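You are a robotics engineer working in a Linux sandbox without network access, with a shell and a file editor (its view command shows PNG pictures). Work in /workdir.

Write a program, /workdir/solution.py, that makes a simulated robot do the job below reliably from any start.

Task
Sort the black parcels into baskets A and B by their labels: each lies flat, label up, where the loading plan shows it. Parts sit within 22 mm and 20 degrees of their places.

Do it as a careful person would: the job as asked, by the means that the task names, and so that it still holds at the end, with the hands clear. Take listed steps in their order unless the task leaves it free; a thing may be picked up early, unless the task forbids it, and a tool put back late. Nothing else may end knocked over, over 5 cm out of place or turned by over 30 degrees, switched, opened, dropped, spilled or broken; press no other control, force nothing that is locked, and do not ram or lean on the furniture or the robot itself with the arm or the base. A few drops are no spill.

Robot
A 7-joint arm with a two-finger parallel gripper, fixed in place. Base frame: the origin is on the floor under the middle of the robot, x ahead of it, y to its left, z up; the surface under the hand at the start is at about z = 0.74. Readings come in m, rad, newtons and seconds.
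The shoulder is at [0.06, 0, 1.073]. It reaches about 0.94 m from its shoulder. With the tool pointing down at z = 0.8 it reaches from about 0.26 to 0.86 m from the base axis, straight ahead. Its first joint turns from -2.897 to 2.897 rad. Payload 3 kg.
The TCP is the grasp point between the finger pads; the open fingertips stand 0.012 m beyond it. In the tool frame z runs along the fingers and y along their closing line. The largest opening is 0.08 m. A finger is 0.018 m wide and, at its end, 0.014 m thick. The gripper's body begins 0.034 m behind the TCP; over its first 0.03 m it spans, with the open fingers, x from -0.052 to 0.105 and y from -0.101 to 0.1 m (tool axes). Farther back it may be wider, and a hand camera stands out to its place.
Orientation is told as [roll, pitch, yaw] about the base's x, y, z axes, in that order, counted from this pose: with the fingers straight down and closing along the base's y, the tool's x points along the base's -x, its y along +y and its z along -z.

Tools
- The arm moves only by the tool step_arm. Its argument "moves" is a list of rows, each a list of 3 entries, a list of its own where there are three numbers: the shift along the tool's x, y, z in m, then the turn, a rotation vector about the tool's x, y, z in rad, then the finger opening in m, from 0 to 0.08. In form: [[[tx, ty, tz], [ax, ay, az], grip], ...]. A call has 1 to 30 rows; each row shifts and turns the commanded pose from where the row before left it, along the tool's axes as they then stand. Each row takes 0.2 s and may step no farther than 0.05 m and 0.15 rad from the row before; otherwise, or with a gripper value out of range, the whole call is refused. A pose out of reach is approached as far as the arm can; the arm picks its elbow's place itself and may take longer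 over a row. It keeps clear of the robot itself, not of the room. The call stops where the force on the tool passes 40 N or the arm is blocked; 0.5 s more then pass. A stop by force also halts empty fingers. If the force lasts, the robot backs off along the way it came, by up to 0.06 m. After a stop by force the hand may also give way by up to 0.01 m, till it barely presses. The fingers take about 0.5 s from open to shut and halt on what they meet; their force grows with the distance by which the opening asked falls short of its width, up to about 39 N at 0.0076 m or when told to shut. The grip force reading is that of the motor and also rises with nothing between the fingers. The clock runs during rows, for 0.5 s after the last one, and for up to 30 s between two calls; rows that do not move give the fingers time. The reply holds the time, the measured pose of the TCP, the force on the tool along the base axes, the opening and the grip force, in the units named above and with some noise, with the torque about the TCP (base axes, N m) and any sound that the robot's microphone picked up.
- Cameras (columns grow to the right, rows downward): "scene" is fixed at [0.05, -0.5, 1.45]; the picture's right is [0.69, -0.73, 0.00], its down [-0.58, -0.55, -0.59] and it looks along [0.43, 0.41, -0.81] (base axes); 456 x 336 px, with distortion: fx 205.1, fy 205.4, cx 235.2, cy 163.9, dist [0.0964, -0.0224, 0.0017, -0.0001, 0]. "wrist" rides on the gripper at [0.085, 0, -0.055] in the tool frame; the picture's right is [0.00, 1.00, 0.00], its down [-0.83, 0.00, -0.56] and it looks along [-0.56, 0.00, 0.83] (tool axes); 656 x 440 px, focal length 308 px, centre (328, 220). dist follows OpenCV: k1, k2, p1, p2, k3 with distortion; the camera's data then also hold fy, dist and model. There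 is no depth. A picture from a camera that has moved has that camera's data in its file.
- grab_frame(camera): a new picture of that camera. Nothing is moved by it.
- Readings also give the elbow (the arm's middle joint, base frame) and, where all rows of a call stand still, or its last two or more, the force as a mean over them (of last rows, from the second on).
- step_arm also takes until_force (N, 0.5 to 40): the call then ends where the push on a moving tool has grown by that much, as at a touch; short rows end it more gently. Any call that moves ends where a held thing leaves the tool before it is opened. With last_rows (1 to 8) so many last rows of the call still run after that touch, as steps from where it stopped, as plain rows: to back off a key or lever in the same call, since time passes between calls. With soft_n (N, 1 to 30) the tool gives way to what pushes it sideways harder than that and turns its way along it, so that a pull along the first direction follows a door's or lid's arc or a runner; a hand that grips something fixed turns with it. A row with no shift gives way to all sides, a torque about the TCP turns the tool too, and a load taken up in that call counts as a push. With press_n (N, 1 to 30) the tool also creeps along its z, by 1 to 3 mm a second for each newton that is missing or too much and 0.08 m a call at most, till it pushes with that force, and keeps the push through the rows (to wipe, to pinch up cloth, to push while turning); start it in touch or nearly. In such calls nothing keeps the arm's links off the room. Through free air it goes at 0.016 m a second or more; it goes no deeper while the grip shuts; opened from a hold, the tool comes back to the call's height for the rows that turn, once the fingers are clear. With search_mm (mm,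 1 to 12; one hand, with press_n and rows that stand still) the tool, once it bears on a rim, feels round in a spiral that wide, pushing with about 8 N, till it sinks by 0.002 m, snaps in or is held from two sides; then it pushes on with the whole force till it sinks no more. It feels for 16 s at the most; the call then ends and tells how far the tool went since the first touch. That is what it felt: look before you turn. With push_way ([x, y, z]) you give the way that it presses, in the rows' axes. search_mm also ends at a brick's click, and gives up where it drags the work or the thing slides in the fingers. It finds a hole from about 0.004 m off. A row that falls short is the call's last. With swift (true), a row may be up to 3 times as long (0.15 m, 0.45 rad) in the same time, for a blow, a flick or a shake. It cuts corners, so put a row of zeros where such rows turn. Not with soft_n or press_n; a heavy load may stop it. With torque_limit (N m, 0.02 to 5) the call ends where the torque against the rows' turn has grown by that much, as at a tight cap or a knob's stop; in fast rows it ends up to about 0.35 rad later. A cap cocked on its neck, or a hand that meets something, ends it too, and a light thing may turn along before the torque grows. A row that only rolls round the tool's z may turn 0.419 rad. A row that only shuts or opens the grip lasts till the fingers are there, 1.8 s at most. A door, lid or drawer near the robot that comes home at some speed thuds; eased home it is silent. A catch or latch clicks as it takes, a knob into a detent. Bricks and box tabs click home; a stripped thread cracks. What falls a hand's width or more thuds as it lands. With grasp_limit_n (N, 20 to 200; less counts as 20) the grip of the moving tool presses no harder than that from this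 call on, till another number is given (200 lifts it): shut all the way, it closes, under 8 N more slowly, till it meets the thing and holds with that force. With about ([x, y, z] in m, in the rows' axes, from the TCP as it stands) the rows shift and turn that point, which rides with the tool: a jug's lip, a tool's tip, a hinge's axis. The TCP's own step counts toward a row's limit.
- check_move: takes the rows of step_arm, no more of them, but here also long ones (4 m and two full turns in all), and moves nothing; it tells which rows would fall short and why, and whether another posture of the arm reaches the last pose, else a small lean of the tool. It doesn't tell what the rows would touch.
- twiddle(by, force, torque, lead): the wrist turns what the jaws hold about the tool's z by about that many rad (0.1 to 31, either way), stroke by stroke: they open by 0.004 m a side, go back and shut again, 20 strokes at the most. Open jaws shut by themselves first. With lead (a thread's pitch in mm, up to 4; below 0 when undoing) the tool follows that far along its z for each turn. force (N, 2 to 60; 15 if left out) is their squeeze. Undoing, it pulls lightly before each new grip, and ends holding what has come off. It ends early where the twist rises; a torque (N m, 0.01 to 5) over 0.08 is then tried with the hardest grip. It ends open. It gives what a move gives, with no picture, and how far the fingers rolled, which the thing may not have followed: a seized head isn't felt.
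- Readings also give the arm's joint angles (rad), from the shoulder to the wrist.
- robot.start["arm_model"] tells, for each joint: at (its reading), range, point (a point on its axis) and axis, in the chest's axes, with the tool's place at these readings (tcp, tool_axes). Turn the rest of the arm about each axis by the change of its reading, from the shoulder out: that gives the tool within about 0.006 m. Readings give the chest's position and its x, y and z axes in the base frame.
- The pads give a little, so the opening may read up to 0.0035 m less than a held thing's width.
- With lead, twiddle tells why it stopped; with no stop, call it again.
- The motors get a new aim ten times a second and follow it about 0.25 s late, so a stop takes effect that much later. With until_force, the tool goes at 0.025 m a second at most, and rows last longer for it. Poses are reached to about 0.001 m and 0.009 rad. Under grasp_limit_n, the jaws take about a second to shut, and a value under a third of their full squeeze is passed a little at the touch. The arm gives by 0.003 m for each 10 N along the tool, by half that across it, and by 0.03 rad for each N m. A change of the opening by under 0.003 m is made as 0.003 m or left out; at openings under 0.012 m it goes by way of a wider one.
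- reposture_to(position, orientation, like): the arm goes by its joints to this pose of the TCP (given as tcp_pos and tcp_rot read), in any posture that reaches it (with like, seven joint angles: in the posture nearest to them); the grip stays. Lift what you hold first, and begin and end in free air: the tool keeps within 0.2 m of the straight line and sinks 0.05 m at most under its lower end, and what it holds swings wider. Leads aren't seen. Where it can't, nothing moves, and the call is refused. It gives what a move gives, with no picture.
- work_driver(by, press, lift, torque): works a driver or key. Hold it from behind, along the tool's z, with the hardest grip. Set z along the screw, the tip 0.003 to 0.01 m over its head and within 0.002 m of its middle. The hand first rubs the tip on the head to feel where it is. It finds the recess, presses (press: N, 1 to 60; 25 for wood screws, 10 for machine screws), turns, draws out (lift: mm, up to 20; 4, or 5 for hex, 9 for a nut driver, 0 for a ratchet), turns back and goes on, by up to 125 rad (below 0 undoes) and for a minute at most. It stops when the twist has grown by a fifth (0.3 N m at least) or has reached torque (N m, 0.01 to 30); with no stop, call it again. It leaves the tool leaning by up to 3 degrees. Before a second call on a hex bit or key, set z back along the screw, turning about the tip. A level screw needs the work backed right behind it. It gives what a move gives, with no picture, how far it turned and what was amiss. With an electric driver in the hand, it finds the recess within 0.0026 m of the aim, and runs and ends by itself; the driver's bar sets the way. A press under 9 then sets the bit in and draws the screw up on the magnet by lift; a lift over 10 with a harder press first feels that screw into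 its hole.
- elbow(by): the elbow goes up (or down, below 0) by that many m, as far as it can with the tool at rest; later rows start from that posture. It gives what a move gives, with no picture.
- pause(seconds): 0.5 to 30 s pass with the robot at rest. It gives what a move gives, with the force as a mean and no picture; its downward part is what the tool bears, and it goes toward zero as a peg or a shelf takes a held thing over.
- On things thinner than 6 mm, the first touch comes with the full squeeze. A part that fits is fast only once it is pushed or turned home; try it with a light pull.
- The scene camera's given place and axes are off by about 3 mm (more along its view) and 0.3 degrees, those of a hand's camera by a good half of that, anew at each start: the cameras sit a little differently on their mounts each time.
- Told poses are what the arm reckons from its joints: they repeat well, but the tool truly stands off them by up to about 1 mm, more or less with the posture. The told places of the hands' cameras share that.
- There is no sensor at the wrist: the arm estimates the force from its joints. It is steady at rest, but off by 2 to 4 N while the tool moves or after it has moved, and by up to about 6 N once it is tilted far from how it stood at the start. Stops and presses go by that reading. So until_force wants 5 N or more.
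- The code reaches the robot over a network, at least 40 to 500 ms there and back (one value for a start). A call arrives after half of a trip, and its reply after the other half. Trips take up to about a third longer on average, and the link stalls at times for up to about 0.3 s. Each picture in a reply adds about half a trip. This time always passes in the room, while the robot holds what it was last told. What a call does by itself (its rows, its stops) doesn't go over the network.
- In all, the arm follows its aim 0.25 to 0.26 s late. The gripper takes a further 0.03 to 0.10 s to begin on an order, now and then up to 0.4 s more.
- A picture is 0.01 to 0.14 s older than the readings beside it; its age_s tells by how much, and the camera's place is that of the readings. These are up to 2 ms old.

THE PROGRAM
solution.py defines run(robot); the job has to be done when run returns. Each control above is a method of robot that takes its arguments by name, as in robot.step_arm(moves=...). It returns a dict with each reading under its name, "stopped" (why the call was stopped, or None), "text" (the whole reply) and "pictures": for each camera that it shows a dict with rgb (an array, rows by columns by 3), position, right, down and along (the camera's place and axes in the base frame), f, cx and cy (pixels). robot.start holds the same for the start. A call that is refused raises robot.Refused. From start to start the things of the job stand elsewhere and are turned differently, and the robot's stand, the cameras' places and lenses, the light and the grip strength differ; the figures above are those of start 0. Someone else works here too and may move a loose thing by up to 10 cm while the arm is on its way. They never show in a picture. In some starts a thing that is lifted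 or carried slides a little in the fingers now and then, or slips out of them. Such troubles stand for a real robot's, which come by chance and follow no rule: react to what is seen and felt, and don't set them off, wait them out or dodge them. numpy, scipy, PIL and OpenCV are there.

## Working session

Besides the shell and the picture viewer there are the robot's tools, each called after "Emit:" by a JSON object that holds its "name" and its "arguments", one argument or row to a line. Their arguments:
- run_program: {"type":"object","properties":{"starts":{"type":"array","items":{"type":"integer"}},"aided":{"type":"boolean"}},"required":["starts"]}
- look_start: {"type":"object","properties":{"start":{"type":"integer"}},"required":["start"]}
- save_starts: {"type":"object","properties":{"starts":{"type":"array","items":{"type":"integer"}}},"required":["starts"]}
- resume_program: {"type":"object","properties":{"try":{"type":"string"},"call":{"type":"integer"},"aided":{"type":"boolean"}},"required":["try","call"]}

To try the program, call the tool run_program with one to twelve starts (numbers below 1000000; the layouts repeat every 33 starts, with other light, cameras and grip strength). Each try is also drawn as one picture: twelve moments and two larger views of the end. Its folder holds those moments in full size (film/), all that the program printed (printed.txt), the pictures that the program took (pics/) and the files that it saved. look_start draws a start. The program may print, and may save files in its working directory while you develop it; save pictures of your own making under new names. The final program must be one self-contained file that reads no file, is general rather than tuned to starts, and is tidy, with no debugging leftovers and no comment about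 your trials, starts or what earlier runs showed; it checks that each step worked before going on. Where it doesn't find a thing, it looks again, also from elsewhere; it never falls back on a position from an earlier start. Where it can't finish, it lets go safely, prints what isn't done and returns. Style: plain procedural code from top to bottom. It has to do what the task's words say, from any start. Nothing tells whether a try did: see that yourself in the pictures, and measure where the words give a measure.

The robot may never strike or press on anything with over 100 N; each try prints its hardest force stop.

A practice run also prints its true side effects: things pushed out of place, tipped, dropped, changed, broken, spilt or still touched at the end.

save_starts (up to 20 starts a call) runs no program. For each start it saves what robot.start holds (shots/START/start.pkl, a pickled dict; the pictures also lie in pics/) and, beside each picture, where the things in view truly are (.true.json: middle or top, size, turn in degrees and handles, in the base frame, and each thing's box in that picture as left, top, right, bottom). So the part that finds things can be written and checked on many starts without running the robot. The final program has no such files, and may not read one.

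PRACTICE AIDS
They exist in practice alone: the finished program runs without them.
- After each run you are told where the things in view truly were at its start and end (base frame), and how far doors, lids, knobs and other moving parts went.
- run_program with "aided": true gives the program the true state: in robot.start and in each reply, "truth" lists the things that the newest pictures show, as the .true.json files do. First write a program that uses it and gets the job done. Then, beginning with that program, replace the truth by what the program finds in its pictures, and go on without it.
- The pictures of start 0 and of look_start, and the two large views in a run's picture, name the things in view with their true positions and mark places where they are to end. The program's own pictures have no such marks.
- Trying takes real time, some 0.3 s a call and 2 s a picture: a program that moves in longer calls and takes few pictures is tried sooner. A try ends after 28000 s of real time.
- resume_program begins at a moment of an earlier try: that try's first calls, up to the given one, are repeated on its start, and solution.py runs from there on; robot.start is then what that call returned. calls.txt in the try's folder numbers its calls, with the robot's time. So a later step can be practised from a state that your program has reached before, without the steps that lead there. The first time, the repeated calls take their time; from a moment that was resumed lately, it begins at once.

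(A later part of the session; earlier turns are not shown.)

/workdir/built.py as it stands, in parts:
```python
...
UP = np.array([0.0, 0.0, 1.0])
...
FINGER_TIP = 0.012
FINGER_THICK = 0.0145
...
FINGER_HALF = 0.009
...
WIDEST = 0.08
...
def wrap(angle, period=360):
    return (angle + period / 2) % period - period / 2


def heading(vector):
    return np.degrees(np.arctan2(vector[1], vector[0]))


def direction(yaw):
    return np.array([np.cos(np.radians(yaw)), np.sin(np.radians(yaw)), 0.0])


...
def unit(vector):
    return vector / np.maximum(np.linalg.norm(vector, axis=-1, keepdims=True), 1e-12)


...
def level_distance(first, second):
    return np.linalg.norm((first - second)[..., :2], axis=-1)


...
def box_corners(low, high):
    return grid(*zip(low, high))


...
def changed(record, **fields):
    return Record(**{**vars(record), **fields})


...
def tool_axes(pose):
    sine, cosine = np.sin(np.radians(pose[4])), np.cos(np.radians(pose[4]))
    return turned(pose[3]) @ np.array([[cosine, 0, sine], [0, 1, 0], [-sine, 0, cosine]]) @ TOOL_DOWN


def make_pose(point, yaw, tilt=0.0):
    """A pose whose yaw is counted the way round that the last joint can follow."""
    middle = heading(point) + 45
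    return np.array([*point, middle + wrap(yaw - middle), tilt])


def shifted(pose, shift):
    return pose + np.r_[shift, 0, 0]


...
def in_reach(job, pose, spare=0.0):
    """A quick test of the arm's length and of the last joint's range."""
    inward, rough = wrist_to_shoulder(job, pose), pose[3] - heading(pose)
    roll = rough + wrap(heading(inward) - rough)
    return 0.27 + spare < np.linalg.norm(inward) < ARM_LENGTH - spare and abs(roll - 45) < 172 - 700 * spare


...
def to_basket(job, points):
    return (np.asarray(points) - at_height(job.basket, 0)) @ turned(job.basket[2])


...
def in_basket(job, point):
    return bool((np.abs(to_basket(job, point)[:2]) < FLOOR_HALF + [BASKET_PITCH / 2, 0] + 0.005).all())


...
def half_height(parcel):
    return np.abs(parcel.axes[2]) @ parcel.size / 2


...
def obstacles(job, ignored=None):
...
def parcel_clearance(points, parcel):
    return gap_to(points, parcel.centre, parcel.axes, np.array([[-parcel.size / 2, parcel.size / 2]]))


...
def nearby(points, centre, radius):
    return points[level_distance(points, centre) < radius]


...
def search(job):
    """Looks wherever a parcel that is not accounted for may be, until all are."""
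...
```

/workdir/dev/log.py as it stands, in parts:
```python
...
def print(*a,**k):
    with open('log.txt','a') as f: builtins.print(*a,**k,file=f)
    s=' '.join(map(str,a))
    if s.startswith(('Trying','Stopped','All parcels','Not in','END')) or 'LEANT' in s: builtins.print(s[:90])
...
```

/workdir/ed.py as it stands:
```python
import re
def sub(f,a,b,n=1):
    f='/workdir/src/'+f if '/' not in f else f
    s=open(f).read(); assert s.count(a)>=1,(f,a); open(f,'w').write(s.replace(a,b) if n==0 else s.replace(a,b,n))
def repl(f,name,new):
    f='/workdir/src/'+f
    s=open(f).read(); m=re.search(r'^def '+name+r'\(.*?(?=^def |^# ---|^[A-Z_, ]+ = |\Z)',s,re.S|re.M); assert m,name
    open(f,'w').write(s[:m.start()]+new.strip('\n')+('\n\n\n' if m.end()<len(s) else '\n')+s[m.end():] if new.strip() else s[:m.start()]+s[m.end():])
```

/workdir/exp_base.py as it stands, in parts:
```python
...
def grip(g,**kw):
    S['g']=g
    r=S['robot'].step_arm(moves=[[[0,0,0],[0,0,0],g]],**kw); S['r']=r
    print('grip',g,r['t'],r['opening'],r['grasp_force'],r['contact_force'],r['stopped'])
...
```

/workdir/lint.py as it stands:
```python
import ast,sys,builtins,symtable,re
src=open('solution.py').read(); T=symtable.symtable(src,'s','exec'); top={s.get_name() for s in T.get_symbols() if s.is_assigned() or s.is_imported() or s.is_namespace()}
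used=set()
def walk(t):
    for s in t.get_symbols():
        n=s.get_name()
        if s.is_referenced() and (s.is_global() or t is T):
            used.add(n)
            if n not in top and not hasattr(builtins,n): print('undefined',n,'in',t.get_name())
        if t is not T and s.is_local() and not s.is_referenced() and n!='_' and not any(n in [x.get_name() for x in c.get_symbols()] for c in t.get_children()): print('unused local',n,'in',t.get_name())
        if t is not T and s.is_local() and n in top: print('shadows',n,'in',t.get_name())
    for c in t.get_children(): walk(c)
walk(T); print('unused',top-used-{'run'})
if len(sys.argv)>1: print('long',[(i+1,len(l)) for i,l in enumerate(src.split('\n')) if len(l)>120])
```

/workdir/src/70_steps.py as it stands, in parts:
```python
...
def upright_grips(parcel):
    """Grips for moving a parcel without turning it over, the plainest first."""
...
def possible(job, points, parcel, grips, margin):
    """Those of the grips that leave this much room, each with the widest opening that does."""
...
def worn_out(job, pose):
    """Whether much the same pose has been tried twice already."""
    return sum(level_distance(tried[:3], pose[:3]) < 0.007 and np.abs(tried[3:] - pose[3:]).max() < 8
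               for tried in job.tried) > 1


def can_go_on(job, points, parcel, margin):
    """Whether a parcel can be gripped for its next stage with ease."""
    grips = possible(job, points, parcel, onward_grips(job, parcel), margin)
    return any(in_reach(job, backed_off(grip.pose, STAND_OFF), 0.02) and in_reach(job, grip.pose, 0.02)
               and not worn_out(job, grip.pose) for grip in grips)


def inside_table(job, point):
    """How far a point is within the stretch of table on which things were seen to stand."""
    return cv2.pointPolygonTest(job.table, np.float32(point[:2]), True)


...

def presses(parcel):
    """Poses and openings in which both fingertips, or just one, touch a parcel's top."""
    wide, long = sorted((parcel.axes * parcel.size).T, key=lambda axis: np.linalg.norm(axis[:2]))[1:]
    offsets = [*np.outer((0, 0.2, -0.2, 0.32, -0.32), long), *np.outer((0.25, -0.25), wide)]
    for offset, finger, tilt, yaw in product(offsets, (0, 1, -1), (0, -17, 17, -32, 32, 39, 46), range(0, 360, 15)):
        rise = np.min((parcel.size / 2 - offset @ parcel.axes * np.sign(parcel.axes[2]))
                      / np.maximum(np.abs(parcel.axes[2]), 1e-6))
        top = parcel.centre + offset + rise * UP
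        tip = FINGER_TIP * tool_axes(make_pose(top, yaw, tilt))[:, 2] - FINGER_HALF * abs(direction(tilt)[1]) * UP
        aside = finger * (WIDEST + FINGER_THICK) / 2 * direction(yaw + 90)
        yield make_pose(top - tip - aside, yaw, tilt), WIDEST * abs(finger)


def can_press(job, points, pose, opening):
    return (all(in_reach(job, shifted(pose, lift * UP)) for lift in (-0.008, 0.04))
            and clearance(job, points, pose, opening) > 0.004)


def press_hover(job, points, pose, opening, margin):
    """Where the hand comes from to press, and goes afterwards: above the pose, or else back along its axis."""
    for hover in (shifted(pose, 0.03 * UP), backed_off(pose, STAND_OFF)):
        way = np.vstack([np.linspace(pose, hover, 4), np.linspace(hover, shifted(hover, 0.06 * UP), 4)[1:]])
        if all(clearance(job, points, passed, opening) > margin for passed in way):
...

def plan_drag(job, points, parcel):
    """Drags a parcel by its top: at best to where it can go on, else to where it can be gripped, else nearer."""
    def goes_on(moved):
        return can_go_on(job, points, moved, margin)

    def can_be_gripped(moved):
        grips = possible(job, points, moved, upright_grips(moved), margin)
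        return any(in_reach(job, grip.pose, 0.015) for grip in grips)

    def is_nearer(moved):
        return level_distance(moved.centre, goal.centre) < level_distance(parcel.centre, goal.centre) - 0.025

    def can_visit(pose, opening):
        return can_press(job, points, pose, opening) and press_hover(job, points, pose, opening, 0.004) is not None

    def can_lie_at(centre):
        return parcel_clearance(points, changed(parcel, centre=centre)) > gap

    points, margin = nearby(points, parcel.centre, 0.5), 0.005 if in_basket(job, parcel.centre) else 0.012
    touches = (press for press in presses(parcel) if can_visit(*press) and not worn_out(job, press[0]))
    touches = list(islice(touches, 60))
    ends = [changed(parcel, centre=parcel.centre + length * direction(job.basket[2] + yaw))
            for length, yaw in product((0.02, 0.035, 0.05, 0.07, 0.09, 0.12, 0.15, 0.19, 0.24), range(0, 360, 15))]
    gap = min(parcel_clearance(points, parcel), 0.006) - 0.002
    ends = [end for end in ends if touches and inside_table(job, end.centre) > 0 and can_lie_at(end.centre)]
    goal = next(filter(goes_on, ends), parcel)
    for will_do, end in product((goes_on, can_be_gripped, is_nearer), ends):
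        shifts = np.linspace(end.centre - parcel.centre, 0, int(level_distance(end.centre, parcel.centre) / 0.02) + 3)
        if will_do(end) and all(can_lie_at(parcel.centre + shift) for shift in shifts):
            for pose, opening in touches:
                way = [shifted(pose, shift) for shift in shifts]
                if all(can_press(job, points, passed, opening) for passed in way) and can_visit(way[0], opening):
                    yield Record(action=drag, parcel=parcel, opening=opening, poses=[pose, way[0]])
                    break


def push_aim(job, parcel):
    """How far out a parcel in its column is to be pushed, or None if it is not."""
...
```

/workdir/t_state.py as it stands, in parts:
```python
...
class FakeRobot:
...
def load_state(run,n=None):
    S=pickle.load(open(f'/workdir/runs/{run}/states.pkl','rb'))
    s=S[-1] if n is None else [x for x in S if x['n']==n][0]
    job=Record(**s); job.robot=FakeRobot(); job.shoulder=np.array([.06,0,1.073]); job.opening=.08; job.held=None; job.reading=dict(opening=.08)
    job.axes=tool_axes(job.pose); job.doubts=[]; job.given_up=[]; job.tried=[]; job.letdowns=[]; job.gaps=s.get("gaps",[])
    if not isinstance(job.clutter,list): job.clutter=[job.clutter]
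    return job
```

```bash
cd /workdir && pkill -f t_rand.py; python3 - <<'E'
from ed import *
repl('70_steps.py','presses','''
def presses(parcel):
    """Poses and openings in which both fingertips, or just one, touch a parcel's top, with the patch they touch."""
    wide, long = sorted((parcel.axes * parcel.size).T, key=lambda axis: np.linalg.norm(axis[:2]))[1:]
    offsets = [*np.outer((0, 0.13, -0.13), wide), *np.outer((0.2, -0.2, 0.32, -0.32), long), wide / 4, -wide / 4]
    for finger, offset, tilt, yaw in product((0, 1, -1), offsets, (0, -17, 17, -32, 32, 39, 46), range(0, 360, 15)):
        rise = np.min((parcel.size / 2 - offset @ parcel.axes * np.sign(parcel.axes[2]))
                      / np.maximum(np.abs(parcel.axes[2]), 1e-6))
        top = parcel.centre + offset + rise * UP
        axes = tool_axes(make_pose(top, yaw, tilt))
        edge = axes @ [-np.sign(tilt) * FINGER_HALF, finger * (WIDEST + FINGER_THICK) / 2, FINGER_TIP]
        half = np.array([FINGER_HALF * (tilt == 0), FINGER_THICK / (1 + abs(finger)), 0])
        yield Record(pose=make_pose(top - edge, yaw, tilt), opening=WIDEST * abs(finger),
                     patch=top + box_corners(-half, half) @ axes.T)


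def slides(parcel, press, shift):
    """Whether a press is far enough behind the parcel's leading edges for it to slide rather than tip over."""
    way = unit(shift) @ parcel.axes
    lever = parcel.size / 2 - ((press.patch - parcel.centre) @ parcel.axes * np.sign(way)).min(0)
    return (lever >= 1.7 * half_height(parcel) * np.abs(way)).all()
''')
repl('70_steps.py','plan_drag','''
def plan_drag(job, points, parcel):
    """Drags a parcel by its top: at best to where it can go on, else to where it can be gripped, else nearer."""
    def goes_on(moved):
        return can_go_on(job, points, moved, margin)

    def can_be_gripped(moved):
        grips = possible(job, points, moved, upright_grips(moved), margin)
        return any(in_reach(job, grip.pose, 0.015) for grip in grips)

    def is_nearer(moved):
        return level_distance(moved.centre, goal.centre) < level_distance(parcel.centre, goal.centre) - 0.025

    def can_visit(pose, opening):
        return can_press(job, points, pose, opening) and press_hover(job, points, pose, opening, 0.004) is not None

    def can_lie_at(centre):
        return parcel_clearance(points, changed(parcel, centre=centre)) > gap

    points, margin = nearby(points, parcel.centre, 0.5), 0.005 if in_basket(job, parcel.centre) else 0.012
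    touches = (press for press in presses(parcel) if can_visit(press.pose, press.opening))
    touches = list(islice((press for press in touches if not worn_out(job, press.pose)), 120))
    ends = [changed(parcel, centre=parcel.centre + length * direction(job.basket[2] + yaw))
            for length, yaw in product((0.02, 0.035, 0.05, 0.07, 0.09, 0.12, 0.15, 0.19, 0.24), range(0, 360, 15))]
    gap = min(parcel_clearance(points, parcel), 0.006) - 0.002
    ends = [end for end in ends if touches and inside_table(job, end.centre) > 0 and can_lie_at(end.centre)]
    goal = next(filter(goes_on, ends), parcel)
    for steady, will_do, end in product((True, False), (goes_on, can_be_gripped, is_nearer), ends):
        shifts = np.linspace(end.centre - parcel.centre, 0, int(level_distance(end.centre, parcel.centre) / 0.02) + 3)
        suitable = [press for press in touches if slides(parcel, press, shifts[0]) == steady]
        if suitable and will_do(end) and all(can_lie_at(parcel.centre + shift) for shift in shifts):
            for press in suitable:
                way = [shifted(press.pose, shift) for shift in shifts]
                if all(can_press(job, points, pose, press.opening) for pose in way) and can_visit(way[0], press.opening):
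                    yield Record(action=drag, parcel=parcel, opening=press.opening, poses=[press.pose, way[0]])
                    break
''')
E
cat > t_drag.py <<'E'
from t_rand import *
import glob
def one(a):
    run,n=a; cv2.setNumThreads(1); job=load_state(run,n); job.robot=FakeRobot()
    line=[l for l in open(f'runs/{run}/log.txt') if l.startswith(f'== #{n} ')][0]
    import re
    uv=np.array(re.search(r'\[(.*?)\]',line).group(1).split(),float)
    p=min(job.parcels,key=lambda p:np.linalg.norm(to_basket(job,p.centre)*1e3-uv)); t=time.time()
    s=next(plan_drag(job,obstacles(job,p),p),None); q=lambda q:(*(to_basket(job,q[:3])*1e3).round().astype(int).tolist(),round(wrap(q[3]-job.basket[2])),round(q[4]))
    print(run,n,p.code,uv,round(wrap(heading(p.axes[:,0])-job.basket[2])),p.axes[2].round(1),'old',line.split('|')[1].strip(),'new',s and ([q(x) for x in s.poses],s.opening),round(time.time()-t),flush=True)
jobs=[]
for f in sorted(glob.glob('runs/02[235]*/log.txt')):
    last=None
    for l in open(f):
        if l.startswith('==') and ' drag ' in l:
            key=l.split(' drag ')[1][:9]
            if key!=last: jobs.append((f.split('/')[1],int(l.split()[1][1:])))
            last=key
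jobs=[j for j in jobs if not (j[0]=='022_start69' or (j[0] in('022_start77','022_start78') and j[1]>760))]
with mp.Pool(2) as p: p.map(one,jobs,1)
E
time OMP_NUM_THREADS=1 python3 t_drag.py | cut -c4-230
```

```text
_start67 673 None [323.  50. 754.] 79 [ 0.  0. -1.] old [(323, 50, 779, 165, 0), (358, 50, 779, 165, 0)] new ([(323, 50, 779, 165, 0), (358, 50, 779, 165, 0)], 0.0) 1
_start70 716 A6 [-81. -42. 771.] 1 [-0.2 -0.   1. ] old [(-84, -40, 800, -30, -17), (-74, -23, 800, -30, -17)] new ([(-97, -42, 801, 45, 0), (-92, -23, 801, 45, 0)], 0.0) 2
_start70 917 B6 [330. -82. 752.] -76 [0. 0. 1.] old [(330, -82, 777, 150, 0), (350, -82, 777, 150, 0)] new ([(330, -82, 777, 150, 0), (350, -82, 777, 150, 0)], 0.0) 2
_start70 386 A3 [-96.  56. 756.] -5 [0. 0. 1.] old [(-83, 7, 781, 0, 0), (-118, -28, 781, 0, 0)] new ([(-83, 15, 781, 15, 0), (-118, -20, 781, 15, 0)], 0.08) 6
_start74 762 A6 [-339.  214.  755.] -87 [-0. -0.  1.] old [(-342, 211, 784, 45, -17), (-359, 181, 784, 45, -17)] new ([(-336, 217, 784, 45, -17), (-353, 187, 784, 45, -17)], 0.0) 1
_start74 830 B6 [ 289. -126.  752.] 89 [0. 0. 1.] old [(292, -128, 779, 150, -17), (362, -128, 779, 150, -17)] new ([(284, -125, 779, 165, -17), (354, -125, 779, 165, -17)], 0.0) 2
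_start77 587 None [246.  -2. 759.] -92 [0. 1. 0.] old [(252, -2, 793, 180, -32), (313, 33, 793, 180, -32)] new ([(243, -2, 793, 0, 39), (288, 76, 793, 0, 39)], 0.0) 11
_start77 724 None [245.  -8. 759.] -92 [0. 1. 0.] old [(252, -55, 793, 180, -32), (435, -6, 793, 180, -32)] new ([(248, -55, 793, 0, 32), (431, -6, 793, 0, 32)], 0.08) 9
_start77 628 None [241.  -6. 754.] -91 [ 0.  0. -1.] old [(249, -6, 782, 0, 39), (284, -6, 782, 0, 39)] new ([(243, -6, 782, 0, 46), (304, 29, 782, 0, 46)], 0.0) 20
_start83 652 A7 [292. 309. 756.] 178 [0. 0. 1.] old [(294, 306, 786, 120, -17), (343, 256, 786, 120, -17)] new ([(289, 313, 786, 120, -17), (339, 264, 786, 120, -17)], 0.0) 2
_start83 940 B6 [ 308. -100.  752.] 101 [0. 0. 1.] old [(308, -100, 776, 150, 0), (378, -100, 776, 150, 0)] new ([(308, -100, 776, 150, 0), (378, -100, 776, 150, 0)], 0.0) 2
_start83 772 A2 [-315.  -26.  755.] -113 [0. 0. 1.] old [(-315, -26, 782, -15, 0), (-358, -1, 782, -15, 0)] new ([(-315, -26, 782, -15, 0), (-358, -1, 782, -15, 0)], 0.0) 3
_start69 760 A4 [-517.   78.  753.] 110 [0. 0. 1.] old [(-517, 78, 778, 45, 0), (-447, 78, 778, 45, 0)] new ([(-517, 78, 778, 45, 0), (-447, 78, 778, 45, 0)], 0.0) 1
_start77 569 None [-271. -146.  755.] -110 [ 0.  0. -1.] old [(-277, -144, 786, 165, 32), (-422, -105, 786, 165, 32)] new ([(-271, -146, 786, 180, 39), (-416, -107, 786, 180, 39)], 0.0) 2
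_start77 844 B6 [338. -87. 752.] 92 [0. 0. 1.] old [(338, -87, 777, 150, 0), (358, -87, 777, 150, 0)] new ([(338, -87, 777, 150, 0), (358, -87, 777, 150, 0)], 0.0) 1
_start77 893 A1 [394. 290. 752.] -171 [0. 0. 1.] old [(392, 284, 779, 75, -32), (329, 220, 779, 75, -32)] new ([(394, 291, 779, 90, -32), (330, 227, 779, 90, -32)], 0.0) 2
_start78 675 B6 [ 304. -126.  753.] 95 [0. 0. 1.] old [(304, -126, 777, 165, 0), (374, -126, 777, 165, 0)] new ([(304, -126, 777, 165, 0), (374, -126, 777, 165, 0)], 0.0) 1
_start69 815 B3 [310. 135. 751.] 97 [0. 0. 1.] old [(310, 135, 773, 165, 0), (360, 135, 773, 165, 0)] new ([(310, 135, 773, 165, 0), (360, 135, 773, 165, 0)], 0.0) 8
_start83 608 A2 [-315.  -26.  755.] -114 [0. 0. 1.] old [(-315, -26, 782, -15, 0), (-358, -1, 782, -15, 0)] new ([(-315, -26, 782, -15, 0), (-358, -1, 782, -15, 0)], 0.0) 3
_start83 808 B6 [ 308. -100.  752.] 100 [0. 0. 1.] old [(308, -100, 776, 150, 0), (358, -100, 776, 150, 0)] new ([(308, -100, 776, 150, 0), (358, -100, 776, 150, 0)], 0.0) 2
_start83 463 A7 [292. 309. 756.] 178 [0. 0. 1.] old [(294, 306, 787, 120, -17), (319, 281, 787, 120, -17)] new ([(290, 313, 787, 120, -17), (314, 289, 787, 120, -17)], 0.0) 7
_start101 559 A7 [372. 310. 756.] -130 [0. 0. 1.] old [(409, 281, 787, 60, -32), (409, 161, 787, 60, -32)] new ([(363, 301, 787, 90, -32), (363, 181, 787, 90, -32)], 0.0) 1
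_start102 647 A4 [-516.   76.  754.] 110 [0. 0. 1.] old [(-516, 76, 779, 45, 0), (-446, 76, 779, 45, 0)] new ([(-516, 76, 779, 45, 0), (-446, 76, 779, 45, 0)], 0.0) 1
_start103 702 B6 [331. -83. 752.] -76 [0. 0. 1.] old [(331, -83, 777, 150, 0), (351, -83, 777, 150, 0)] new ([(331, -83, 777, 150, 0), (351, -83, 777, 150, 0)], 0.0) 2
_start104 677 A4 [-374.  339.  754.] 52 [0. 0. 1.] old [(-376, 333, 783, 75, -32), (-353, 246, 783, 75, -32)] new ([(-374, 341, 783, 90, -32), (-351, 254, 783, 90, -32)], 0.0) 1
_start102 687 B3 [308. 136. 751.] 97 [0. 0. 1.] old [(308, 136, 774, 165, 0), (358, 136, 774, 165, 0)] new ([(308, 136, 774, 165, 0), (358, 136, 774, 165, 0)], 0.0) 8
_start105 721 A6 [-266.  204.  755.] -19 [0. 0. 1.] old [(-266, 204, 782, -30, 0), (-386, -4, 782, -30, 0)] new ([(-266, 204, 782, -30, 0), (-386, -4, 782, -30, 0)], 0.0) 4
_start105 776 A4 [-420.  113.  754.] 52 [0. 0. 1.] old [(-421, 110, 781, 75, -17), (-408, 61, 781, 75, -17)] new ([(-419, 118, 781, 75, -17), (-406, 70, 781, 75, -17)], 0.0) 1
_start106 793 A6 [-312.  288.  755.] -161 [0. 0. 1.] old [(-350, 259, 785, -60, 32), (-389, 114, 785, -60, 32)] new ([(-347, 255, 785, -45, 32), (-385, 110, 785, -45, 32)], 0.08) 2
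_start106 849 A4 [-281.   42.  754.] -103 [0. 0. 1.] old [(-285, 43, 781, 165, 17), (-372, 66, 781, 165, 17)] new ([(-276, 42, 781, -180, 17), (-363, 66, 781, -180, 17)], 0.0) 5
_start106 873 A4 [-280.   42.  753.] -103 [0. 0. 1.] old [(-284, 43, 781, 165, 17), (-371, 66, 781, 165, 17)] new ([(-275, 42, 781, -180, 17), (-362, 65, 781, -180, 17)], 0.0) 5
_start106 917 A4 [-283.   49.  753.] -104 [0. 0. 1.] old [(-287, 48, 781, 15, -17), (-364, 93, 781, 15, -17)] new ([(-278, 49, 781, -180, 17), (-356, 94, 781, -180, 17)], 0.0) 4
_start106 931 A4 [-286.   55.  753.] -109 [0. 0. 1.] old [(-289, 54, 781, 15, -17), (-367, 99, 781, 15, -17)] new ([(-281, 55, 781, -180, 17), (-358, 100, 781, -180, 17)], 0.0) 4
_start107 678 A6 [-338.  211.  755.] -87 [0. 0. 1.] old [(-341, 209, 784, 45, -17), (-366, 166, 784, 45, -17)] new ([(-335, 215, 784, 45, -17), (-360, 172, 784, 45, -17)], 0.0) 2
_start106 945 A4 [-300.   66.  753.] -114 [0. 0. 1.] old [(-300, 66, 779, 0, 0), (-360, 101, 779, 0, 0)] new ([(-300, 66, 779, 0, 0), (-360, 101, 779, 0, 0)], 0.0) 3
_start107 747 B6 [ 291. -121.  752.] 89 [0. 0. 1.] old [(294, -123, 779, 135, -17), (364, -123, 779, 135, -17)] new ([(286, -119, 779, 165, -17), (356, -119, 779, 165, -17)], 0.0) 2
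_start109 635 B1 [-507.   54.  754.] 66 [0. 0. 1.] old [(-503, 53, 782, 165, -17), (-443, 18, 782, 165, -17)] new ([(-508, 55, 783, 165, -32), (-447, 20, 783, 165, -32)], 0.0) 1
_start109 649 B1 [-500.   50.  754.] 64 [0. 0. 1.] old [(-497, 48, 783, 150, -17), (-447, -1, 783, 150, -17)] new ([(-505, 51, 783, 165, -17), (-455, 2, 783, 165, -17)], 0.0) 1
_start110 639 B6 [337. -88. 752.] 92 [0. 0. 1.] old [(337, -88, 776, 150, 0), (357, -88, 776, 150, 0)] new ([(337, -88, 776, 150, 0), (357, -88, 776, 150, 0)], 0.0) 1
_start110 485 A2 [-298.  -30.  755.] 45 [0. 0. 1.] old [(-301, -31, 785, 15, -17), (-344, -6, 785, 15, -17)] new ([(-293, -30, 785, 0, -17), (-336, -5, 785, 0, -17)], 0.0) 2
_start110 679 A1 [394. 289. 752.] -171 [0. 0. 1.] old [(393, 283, 779, 75, -32), (329, 220, 779, 75, -32)] new ([(394, 291, 779, 90, -32), (331, 227, 779, 90, -32)], 0.0) 2
_start99 691 A2 [-303.  -31.  755.] 116 [0. 0. 1.] old [(-303, -31, 782, 0, 0), (-364, 4, 782, 0, 0)] new ([(-303, -31, 782, 0, 0), (-364, 4, 782, 0, 0)], 0.0) 4
_start99 789 A6 [-308.  152.  755.] -23 [0. 0. 1.] old [(-308, 152, 781, -60, 0), (-341, 161, 781, -60, 0)] new ([(-308, 152, 781, -60, 0), (-341, 161, 781, -60, 0)], 0.0) 8
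real	1m19.598s
user	2m30.756s
sys	0m0.219s
```

```bash
cd /workdir && ./build.sh final; awk 'length>120' solution.py; python3 lint.py x; wc -l solution.py; cat build.sh; cat src/70_steps.py
```

```text
1903 solution.py
                if all(can_press(job, points, pose, press.opening) for pose in way) and can_visit(way[0], press.opening):
unused local step in box_surface
unused local .0 in genexpr
unused local strength in glyph_shape
unused local angle in glyph_shape
unused local shape in likeness
unused local rows in score_codes
unused local columns in score_codes
unused local letter in score_codes
shadows letter in score_codes
unused local digit in score_codes
shadows digit in score_codes
unused local .0 in genexpr
unused local eye in behind_rim
unused local points in behind_rim
unused local guess in misses
unused local .0 in genexpr
unused local .0 in genexpr
unused local .0 in genexpr
unused local parcels in forget
unused local .0 in genexpr
unused local .0 in genexpr
unused local dark in note_view
unused local .0 in genexpr
unused local .0 in genexpr
unused local varied in fit_parcel
unused local .0 in genexpr
unused local .0 in genexpr
unused local .0 in genexpr
unused local .0 in genexpr
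unused local .0 in genexpr
unused local gap in note_background
unused local .0 in genexpr
unused local ignored in obstacles
unused local z in route
unused local .0 in genexpr
unused local .0 in genexpr
unused local .0 in genexpr
unused local ahead in read_plan
unused local aim in read_plan
unused local .0 in genexpr
unused local .0 in genexpr
unused local filled in open_places_beside
unused local .0 in genexpr
unused local .0 in genexpr
unused local yaw in onward_grips
unused local .0 in genexpr
unused local .0 in genexpr
unused local .0 in genexpr
unused local .0 in genexpr
unused local .0 in genexpr
unused local steady in plan_drag
unused local .0 in genexpr
unused local .0 in genexpr
unused local .0 in genexpr
unused local .0 in genexpr
unused local .0 in genexpr
unused local .0 in genexpr
unused local .0 in genexpr
unused local .0 in genexpr
unused local .0 in genexpr
unused local .0 in genexpr
unused local .0 in genexpr
unused local .0 in genexpr
unused local .0 in genexpr
unused local .0 in genexpr
unused local placed in give_up_on_one
unused set()
long [(1535, 121)]
1903 solution.py
#!/bin/bash
# build.sh dev | final
cd /workdir
if [ "$1" = final ]; then cat src/*.py | grep -v '# DEV$' | python3 -c "import sys,re;print(re.sub(r'\n{4,}','\n\n\n',sys.stdin.read()).rstrip())" > solution.py
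else cat src/*.py dev/log.py > solution.py; fi
python3 -c "import ast;ast.parse(open('solution.py').read())"; python3 -m pyflakes solution.py 2>/dev/null; wc -l solution.py

# ---------------------------------------------------------------- planning a step
# A grip is a pose, the width to grip, the opening to come with and the tilt to turn by.

def misplacement(job, parcel):
    """How far a parcel is from its place along u and v, and by how much it is turned."""
    place, (u, v, _) = job.places[parcel.code], to_basket(job, parcel.centre)
    return u - place.u, v - place.v, wrap(heading(parcel.axes[:, 0]) - job.basket[2])


def lies_ready(job, parcel):
    return parcel.code is not None and label_up(parcel) and lies_on_ground(job, parcel)


def at_home(job, parcel):
    if not lies_ready(job, parcel):
        return False
    du, dv, turn = misplacement(job, parcel)
    return np.hypot(du, dv) < 0.018 and abs(turn) < 15


def open_places_beside(job, code):
    """The codes of the other places in a place's column that are not filled yet."""
    filled = [code, *(parcel.code for parcel in job.parcels if at_home(job, parcel)), *job.given_up]
    return [other for other, place in job.places.items()
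            if other not in filled and abs(place.u - job.places[code].u) < 0.03]


def is_due(job, parcel):
    """A parcel for a middle row has to wait for those at the ends of its column."""
    return (parcel.code is None or abs(job.places[parcel.code].v) > END_ROW
            or all(abs(job.places[code].v) < END_ROW for code in open_places_beside(job, parcel.code)))


def column_yaw(job, code):
    """The hand's yaw over a place: it fits into the basket only with its camera towards the middle."""
    return job.basket[2] + 180 * (job.places[code].spot[0] < 0)


def upright_grips(parcel):
    """Grips for moving a parcel without turning it over, the plainest first."""
    foot, top = parcel.centre[2] + half_height(parcel) * np.array([-1, 1])
    tilts, shifts = (0, 18, -18, 35, -30, 48), (0, -0.01, 0.01, -0.02, 0.02)
    for tilt, shift, axis, side in product(tilts, shifts, (1, 2, 0), (1, -1)):
        yaw = heading(side * parcel.axes[:, axis]) - 90
        length = np.abs(direction(yaw) @ parcel.axes) @ parcel.size
        if abs(parcel.axes[2, axis]) < 0.7 and parcel.size[axis] < WIDEST - 0.008 and abs(shift) < length / 2 - 0.009:
            z = max(foot + FINGER_TIP + 0.004 + 0.003 * (tilt != 0), top - 0.016)
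            yield Record(pose=make_pose(at_height(parcel.centre + shift * direction(yaw), z), yaw, tilt), turn=0,
                         width=np.abs(direction(yaw + 90) @ parcel.axes) @ parcel.size)


def turning_grips(parcel):
    """Grips for the next quarter turn: a lying parcel is stood on end, a standing one laid label up."""
    length, width, height = parcel.size
    if abs(parcel.axes[2, 0]) > 0.7:
        point = parcel.centre + (length / 2 - 0.016) * UP + (0.019 - height / 2) * parcel.axes[:, 2]
        for tilt in (-45, 60):
            yield Record(pose=make_pose(point, heading(tilt * parcel.axes[:, 2]), tilt), turn=-90 * np.sign(tilt),
                         width=width)
        return
    for tilt, side in product((45, -30), (1, -1)):
        point = parcel.centre + side * (length / 2 - 0.016) * parcel.axes[:, 0]
        point[2] += max(0.019 - half_height(parcel), 0)
        yield Record(pose=make_pose(point, heading(tilt * side * parcel.axes[:, 0]), tilt), turn=-90 * np.sign(tilt),
                     width=width if abs(parcel.axes[2, 2]) > 0.7 else height)


def onward_grips(job, parcel):
    """The grips that take a parcel to its next stage: into the basket if its label is up, else over."""
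    if not lies_on_ground(job, parcel):
        return []
    if not label_up(parcel):
        return turning_grips(parcel)
    if parcel.code is None:
        return islice(upright_grips(parcel), 2)
    yaw = heading(parcel.axes[:, 0]) + column_yaw(job, parcel.code) - job.basket[2]
    return [grip for grip in islice(upright_grips(parcel), 8) if abs(wrap(grip.pose[3] - yaw)) < 1]


def way_in(pose):
    """Poses that the hand passes when it comes to a pose or leaves it, empty or loaded."""
    away = backed_off(pose, STAND_OFF)
    return [pose, backed_off(pose, STAND_OFF / 2), away, shifted(away, 0.06 * UP), shifted(pose, 0.06 * UP)]


def has_room(job, points, pose, opening, margin):
    return all(in_reach(job, passed) and clearance(job, points, passed, opening) > margin for passed in way_in(pose))


def possible(job, points, parcel, grips, margin):
    """Those of the grips that leave this much room, each with the widest opening that does."""
    points, own = nearby(points, parcel.centre, 0.35), parcel_points(parcel)
    for grip in grips:
        for play in (0.018, 0.012, 0.007):
            opening = min(grip.width + play, WIDEST)
            if (has_room(job, points, grip.pose, opening, margin)
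                    and gap_to(own, grip.pose[:3], tool_axes(grip.pose), hand_boxes(opening)) > 0.001):
                yield changed(grip, opening=opening)
                break


def worn_out(job, pose):
    """Whether much the same pose has been tried twice already."""
    return sum(level_distance(tried[:3], pose[:3]) < 0.007 and np.abs(tried[3:] - pose[3:]).max() < 8
               for tried in job.tried) > 1


def can_go_on(job, points, parcel, margin):
    """Whether a parcel can be gripped for its next stage with ease."""
    grips = possible(job, points, parcel, onward_grips(job, parcel), margin)
    return any(in_reach(job, backed_off(grip.pose, STAND_OFF), 0.02) and in_reach(job, grip.pose, 0.02)
               and not worn_out(job, grip.pose) for grip in grips)


def inside_table(job, point):
    """How far a point is within the stretch of table on which things were seen to stand."""
    return cv2.pointPolygonTest(job.table, np.float32(point[:2]), True)


def resting_pose(job, parcel, grip, spot, yaw, tilt):
    """The hand's pose that sets a parcel held in the grip pose down on the spot."""
    pose = make_pose(spot, yaw, tilt)
    load = carried(parcel, grip, pose)
    rest = at_height(spot, ground_at(job, spot) + half_height(load))
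    return make_pose(pose[:3] + rest - load.centre, yaw, tilt)


def table_releases(job, points, parcel, grip, onward, avoided=()):
    """Poses for setting a parcel down in a roomy spot, if onward is set such that it can go on from there."""
    spots = from_basket(job, grid(np.arange(-0.6, 0.6, 0.025), np.arange(-0.125, 0.35, 0.025), [TABLE]))
    spots = np.array([spot for spot in spots if inside_table(job, spot) > 0.015 and not in_basket(job, spot)])
    inset = np.array([inside_table(job, spot) for spot in spots])
    room = KDTree(points[:, :2]).query(spots[:, :2])[0]
    for other in avoided:
        room *= level_distance(spots, other.centre) > NEIGHBOURHOOD + 0.02
    cost = (0.08 * level_distance(spots, parcel.centre) - np.minimum(room, 0.13) - 0.6 * np.minimum(inset, 0.11)
            + 0.3 * np.maximum(np.abs(np.linalg.norm(spots[:, :2], axis=1) - 0.56) - 0.1, 0)
            + 0.1 * (side_of(job, parcel.centre) * to_basket(job, spots)[:, 0] < 0))
    for index in [index for index in np.argsort(cost) if room[index] > 0.05][:120:2]:
        near = nearby(points, spots[index], 0.35)
        for turn in (0, 30, -30, 60, -60, 90, -90, 120, -120, 150, -150, 180):
            pose = resting_pose(job, parcel, grip.pose, spots[index], grip.pose[3] + turn, grip.pose[4] + grip.turn)
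            load = carried(parcel, grip.pose, pose)
            if (in_reach(job, pose, 0.03) and has_room(job, near, pose, grip.width + 0.016, 0.009)
                    and parcel_clearance(near, load) > 0.022 and (not onward or can_go_on(job, near, load, 0.01))):
                yield pose
                break


def basket_release(job, points, parcel, grip):
    """The pose that sets a parcel down as near to its place as the hand fits, or None."""
    place, best, choice = job.places[parcel.code], 0.0, None
    yaw = grip.pose[3] + job.basket[2] - heading(parcel.axes[:, 0])
    points = nearby(points, from_basket(job, [place.u, 0, 0]), 0.2)
    for inward, v in product((0, 0.003, 0.007), np.sign(place.v) * np.arange(0.014, 0.033, 0.001)):
        spot = from_basket(job, [place.u - np.sign(place.spot[0]) * inward, v, 0])
        pose = resting_pose(job, parcel, grip.pose, spot, yaw, 0)
        room = min(clearance(job, points, pose, grip.width + RELEASE_PLAY),
                   parcel_clearance(points, carried(parcel, grip.pose, pose)))
        score = min(room, 0.004) - 0.1 * inward + 0.03 * abs(v)
        if room > 0.0005 and score > best:
            best, choice = score, pose
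    return choice


def plan_stow(job, points, parcel):
    if lies_ready(job, parcel):
        for grip in possible(job, points, parcel, onward_grips(job, parcel), 0.003):
            release = basket_release(job, points, parcel, grip)
            if release is not None and (np.abs(release - grip.pose) > [0.006, 0.006, 0.006, 8, 8]).any():
                yield Record(action=stow, parcel=parcel, grip=grip, poses=[grip.pose, release])


def plan_turn(job, points, parcel):
    if not label_up(parcel):
        grips = list(possible(job, points, parcel, onward_grips(job, parcel), 0.004))
        for onward, grip in product((True, False), grips):
            for release in islice(table_releases(job, points, parcel, grip, onward), 2):
                yield Record(action=carry, parcel=parcel, grip=grip, poses=[grip.pose, release])


def plan_carry(job, points, parcel, avoided=()):
    onward = lies_on_ground(job, parcel)
    for grip in islice(possible(job, points, parcel, upright_grips(parcel), 0.004), 4):
        for release in islice(table_releases(job, points, parcel, grip, onward, avoided), 2):
            yield Record(action=carry, parcel=parcel, grip=grip, poses=[grip.pose, release])


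def presses(parcel):
    """Poses and openings in which both fingertips, or just one, touch a parcel's top, with the patch they touch."""
    wide, long = sorted((parcel.axes * parcel.size).T, key=lambda axis: np.linalg.norm(axis[:2]))[1:]
    offsets = [*np.outer((0, 0.13, -0.13), wide), *np.outer((0.2, -0.2, 0.32, -0.32), long), wide / 4, -wide / 4]
    for finger, offset, tilt, yaw in product((0, 1, -1), offsets, (0, -17, 17, -32, 32, 39, 46), range(0, 360, 15)):
        rise = np.min((parcel.size / 2 - offset @ parcel.axes * np.sign(parcel.axes[2]))
                      / np.maximum(np.abs(parcel.axes[2]), 1e-6))
        top = parcel.centre + offset + rise * UP
        axes = tool_axes(make_pose(top, yaw, tilt))
        edge = axes @ [-np.sign(tilt) * FINGER_HALF, finger * (WIDEST + FINGER_THICK) / 2, FINGER_TIP]
        half = np.array([FINGER_HALF * (tilt == 0), FINGER_THICK / (1 + abs(finger)), 0])
        yield Record(pose=make_pose(top - edge, yaw, tilt), opening=WIDEST * abs(finger),
                     patch=top + box_corners(-half, half) @ axes.T)


def slides(parcel, press, shift):
    """Whether a press is far enough behind the parcel's leading edges for it to slide rather than tip over."""
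    way = unit(shift) @ parcel.axes
    lever = parcel.size / 2 - ((press.patch - parcel.centre) @ parcel.axes * np.sign(way)).min(0)
    return (lever >= 1.7 * half_height(parcel) * np.abs(way)).all()


def can_press(job, points, pose, opening):
    return (all(in_reach(job, shifted(pose, lift * UP)) for lift in (-0.008, 0.04))
            and clearance(job, points, pose, opening) > 0.004)


def press_hover(job, points, pose, opening, margin):
    """Where the hand comes from to press, and goes afterwards: above the pose, or else back along its axis."""
    for hover in (shifted(pose, 0.03 * UP), backed_off(pose, STAND_OFF)):
        way = np.vstack([np.linspace(pose, hover, 4), np.linspace(hover, shifted(hover, 0.06 * UP), 4)[1:]])
        if all(clearance(job, points, passed, opening) > margin for passed in way):
            return hover
    return None


def plan_drag(job, points, parcel):
    """Drags a parcel by its top: at best to where it can go on, else to where it can be gripped, else nearer."""
    def goes_on(moved):
        return can_go_on(job, points, moved, margin)

    def can_be_gripped(moved):
        grips = possible(job, points, moved, upright_grips(moved), margin)
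        return any(in_reach(job, grip.pose, 0.015) for grip in grips)

    def is_nearer(moved):
        return level_distance(moved.centre, goal.centre) < level_distance(parcel.centre, goal.centre) - 0.025

    def can_visit(pose, opening):
        return can_press(job, points, pose, opening) and press_hover(job, points, pose, opening, 0.004) is not None

    def can_lie_at(centre):
        return parcel_clearance(points, changed(parcel, centre=centre)) > gap

    points, margin = nearby(points, parcel.centre, 0.5), 0.005 if in_basket(job, parcel.centre) else 0.012
    touches = (press for press in presses(parcel) if can_visit(press.pose, press.opening))
    touches = list(islice((press for press in touches if not worn_out(job, press.pose)), 120))
    ends = [changed(parcel, centre=parcel.centre + length * direction(job.basket[2] + yaw))
            for length, yaw in product((0.02, 0.035, 0.05, 0.07, 0.09, 0.12, 0.15, 0.19, 0.24), range(0, 360, 15))]
    gap = min(parcel_clearance(points, parcel), 0.006) - 0.002
    ends = [end for end in ends if touches and inside_table(job, end.centre) > 0 and can_lie_at(end.centre)]
    goal = next(filter(goes_on, ends), parcel)
    for steady, will_do, end in product((True, False), (goes_on, can_be_gripped, is_nearer), ends):
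        shifts = np.linspace(end.centre - parcel.centre, 0, int(level_distance(end.centre, parcel.centre) / 0.02) + 3)
        suitable = [press for press in touches if slides(parcel, press, shifts[0]) == steady]
        if suitable and will_do(end) and all(can_lie_at(parcel.centre + shift) for shift in shifts):
            for press in suitable:
                way = [shifted(press.pose, shift) for shift in shifts]
                if all(can_press(job, points, pose, press.opening) for pose in way) and can_visit(way[0], press.opening):
                    yield Record(action=drag, parcel=parcel, opening=press.opening, poses=[press.pose, way[0]])
                    break


def push_aim(job, parcel):
    """How far out a parcel in its column is to be pushed, or None if it is not."""
    if not lies_ready(job, parcel) or not is_due(job, parcel):
        return None
    place, (du, dv, turn) = job.places[parcel.code], misplacement(job, parcel)
    short, aim = -np.sign(place.v) * dv, abs(place.v)
    if abs(du) > 0.015 or abs(turn) > 30 or short > aim + 0.005:
        return None
    if aim > END_ROW:
        return aim + 0.002 if short > 0.005 or (abs(turn) > 12 and short > -0.004) else None
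    if open_places_beside(job, parcel.code):
        return aim + 0.013 if short > -0.008 else None
    return aim if short > 0.014 else None


def plan_push(job, points, parcel):
    """Pushes with the back of a finger, in strokes that stay within the hand's play in the basket."""
    aim = push_aim(job, parcel)
    if aim is None:
        return
    u, v, _ = to_basket(job, parcel.centre)
    place = job.places[parcel.code]
    way, middle = np.sign(place.v), place.u - place.spot[0]
    u = middle + np.clip(u - middle, -HAND_PLAY[0], HAND_PLAY[0])
    ahead = parcel.size[1] / 2 + FINGER_THICK + FINGER_TAPER * (parcel.size[2] - 0.004)
    slack = 0.005 + FINGER_HALF * abs(np.sin(np.radians(misplacement(job, parcel)[2])))
    reached, poses, openings = way * v, [], []
    while (aim - reached > 0.002 or not poses) and len(openings) < 3:
        half = np.clip(min(reached - ahead - slack + HAND_PLAY[1], aim - ahead - HAND_PLAY[1]), 0, WIDEST / 2)
        half *= half > 0.007
        stroke = reached - ahead - slack - half, min(aim - ahead - half, HAND_PLAY[1])
        poses += [make_pose(from_basket(job, [u, way * along, BASKET_FLOOR + FINGER_TIP + 0.004]),
                            column_yaw(job, parcel.code)) for along in stroke]
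        openings.append(2 * half)
        reached = stroke[1] + half + ahead
    goal = changed(parcel, centre=parcel.centre + (way * reached - v) * direction(job.basket[2] + 90))
    if (parcel_clearance(points, goal) > -0.003
            and all(clearance(job, points, pose, openings[index // 2]) > 0.0005 for index, pose in enumerate(poses))):
        yield Record(action=push, parcel=parcel, openings=openings, poses=poses)


def arm_can_visit(job, poses):
    return arm_can_follow(job, [way_in(pose)[index] for pose in poses for index in (3, 2, 0, 4)])


def first_step(job, planners, parcels):
    """The first step that the planners find for any of the parcels and that the arm can follow."""
    for planner, parcel in product(planners, parcels):
        steps = (step for step in planner(job, obstacles(job, parcel), parcel) if not worn_out(job, step.poses[0]))
        for step in islice(steps, 6):
            if arm_can_visit(job, step.poses[:2]):
                return step
            if not arm_can_visit(job, step.poses[:1]):
                job.tried += [step.poses[0]] * 2
    return None


def make_room(job, due, waiting):
    """Moves a parcel that is due but lies awkwardly, or else one that is in its way."""
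    awkward = [parcel for parcel in due if not can_go_on(job, obstacles(job, parcel), parcel, 0.004)]
    in_the_way = [parcel for parcel in waiting if in_basket(job, parcel.centre)
                  or any(level_distance(parcel.centre, other.centre) < NEIGHBOURHOOD for other in awkward)]
    return (first_step(job, [plan_carry, plan_drag], awkward)
            or first_step(job, [partial(plan_carry, avoided=awkward)], in_the_way))


def choose_step(job):
    """Tidies what is in the baskets, then takes what is due from the table, else makes room for it."""
    parcels = sorted((parcel for parcel in job.parcels if parcel.code not in job.given_up),
                     key=lambda parcel: -parcel.centre[2] - half_height(parcel))
    inside = [parcel for parcel in parcels if in_basket(job, parcel.centre)]
    astray = [parcel for parcel in inside if not at_home(job, parcel)]
    due = [parcel for parcel in parcels if not in_basket(job, parcel.centre) and is_due(job, parcel)]
    tall = [parcel for parcel in due if parcel.centre[2] + half_height(parcel) > TABLE + 0.05]
    return (first_step(job, [plan_push], inside)
            or first_step(job, [plan_turn], tall)
            or first_step(job, [plan_stow], [parcel for parcel in astray if is_due(job, parcel)])
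            or first_step(job, [plan_carry, plan_drag], astray)
            or first_step(job, [plan_stow, plan_turn], due)
            or make_room(job, due, [parcel for parcel in parcels if not is_due(job, parcel)]))
```

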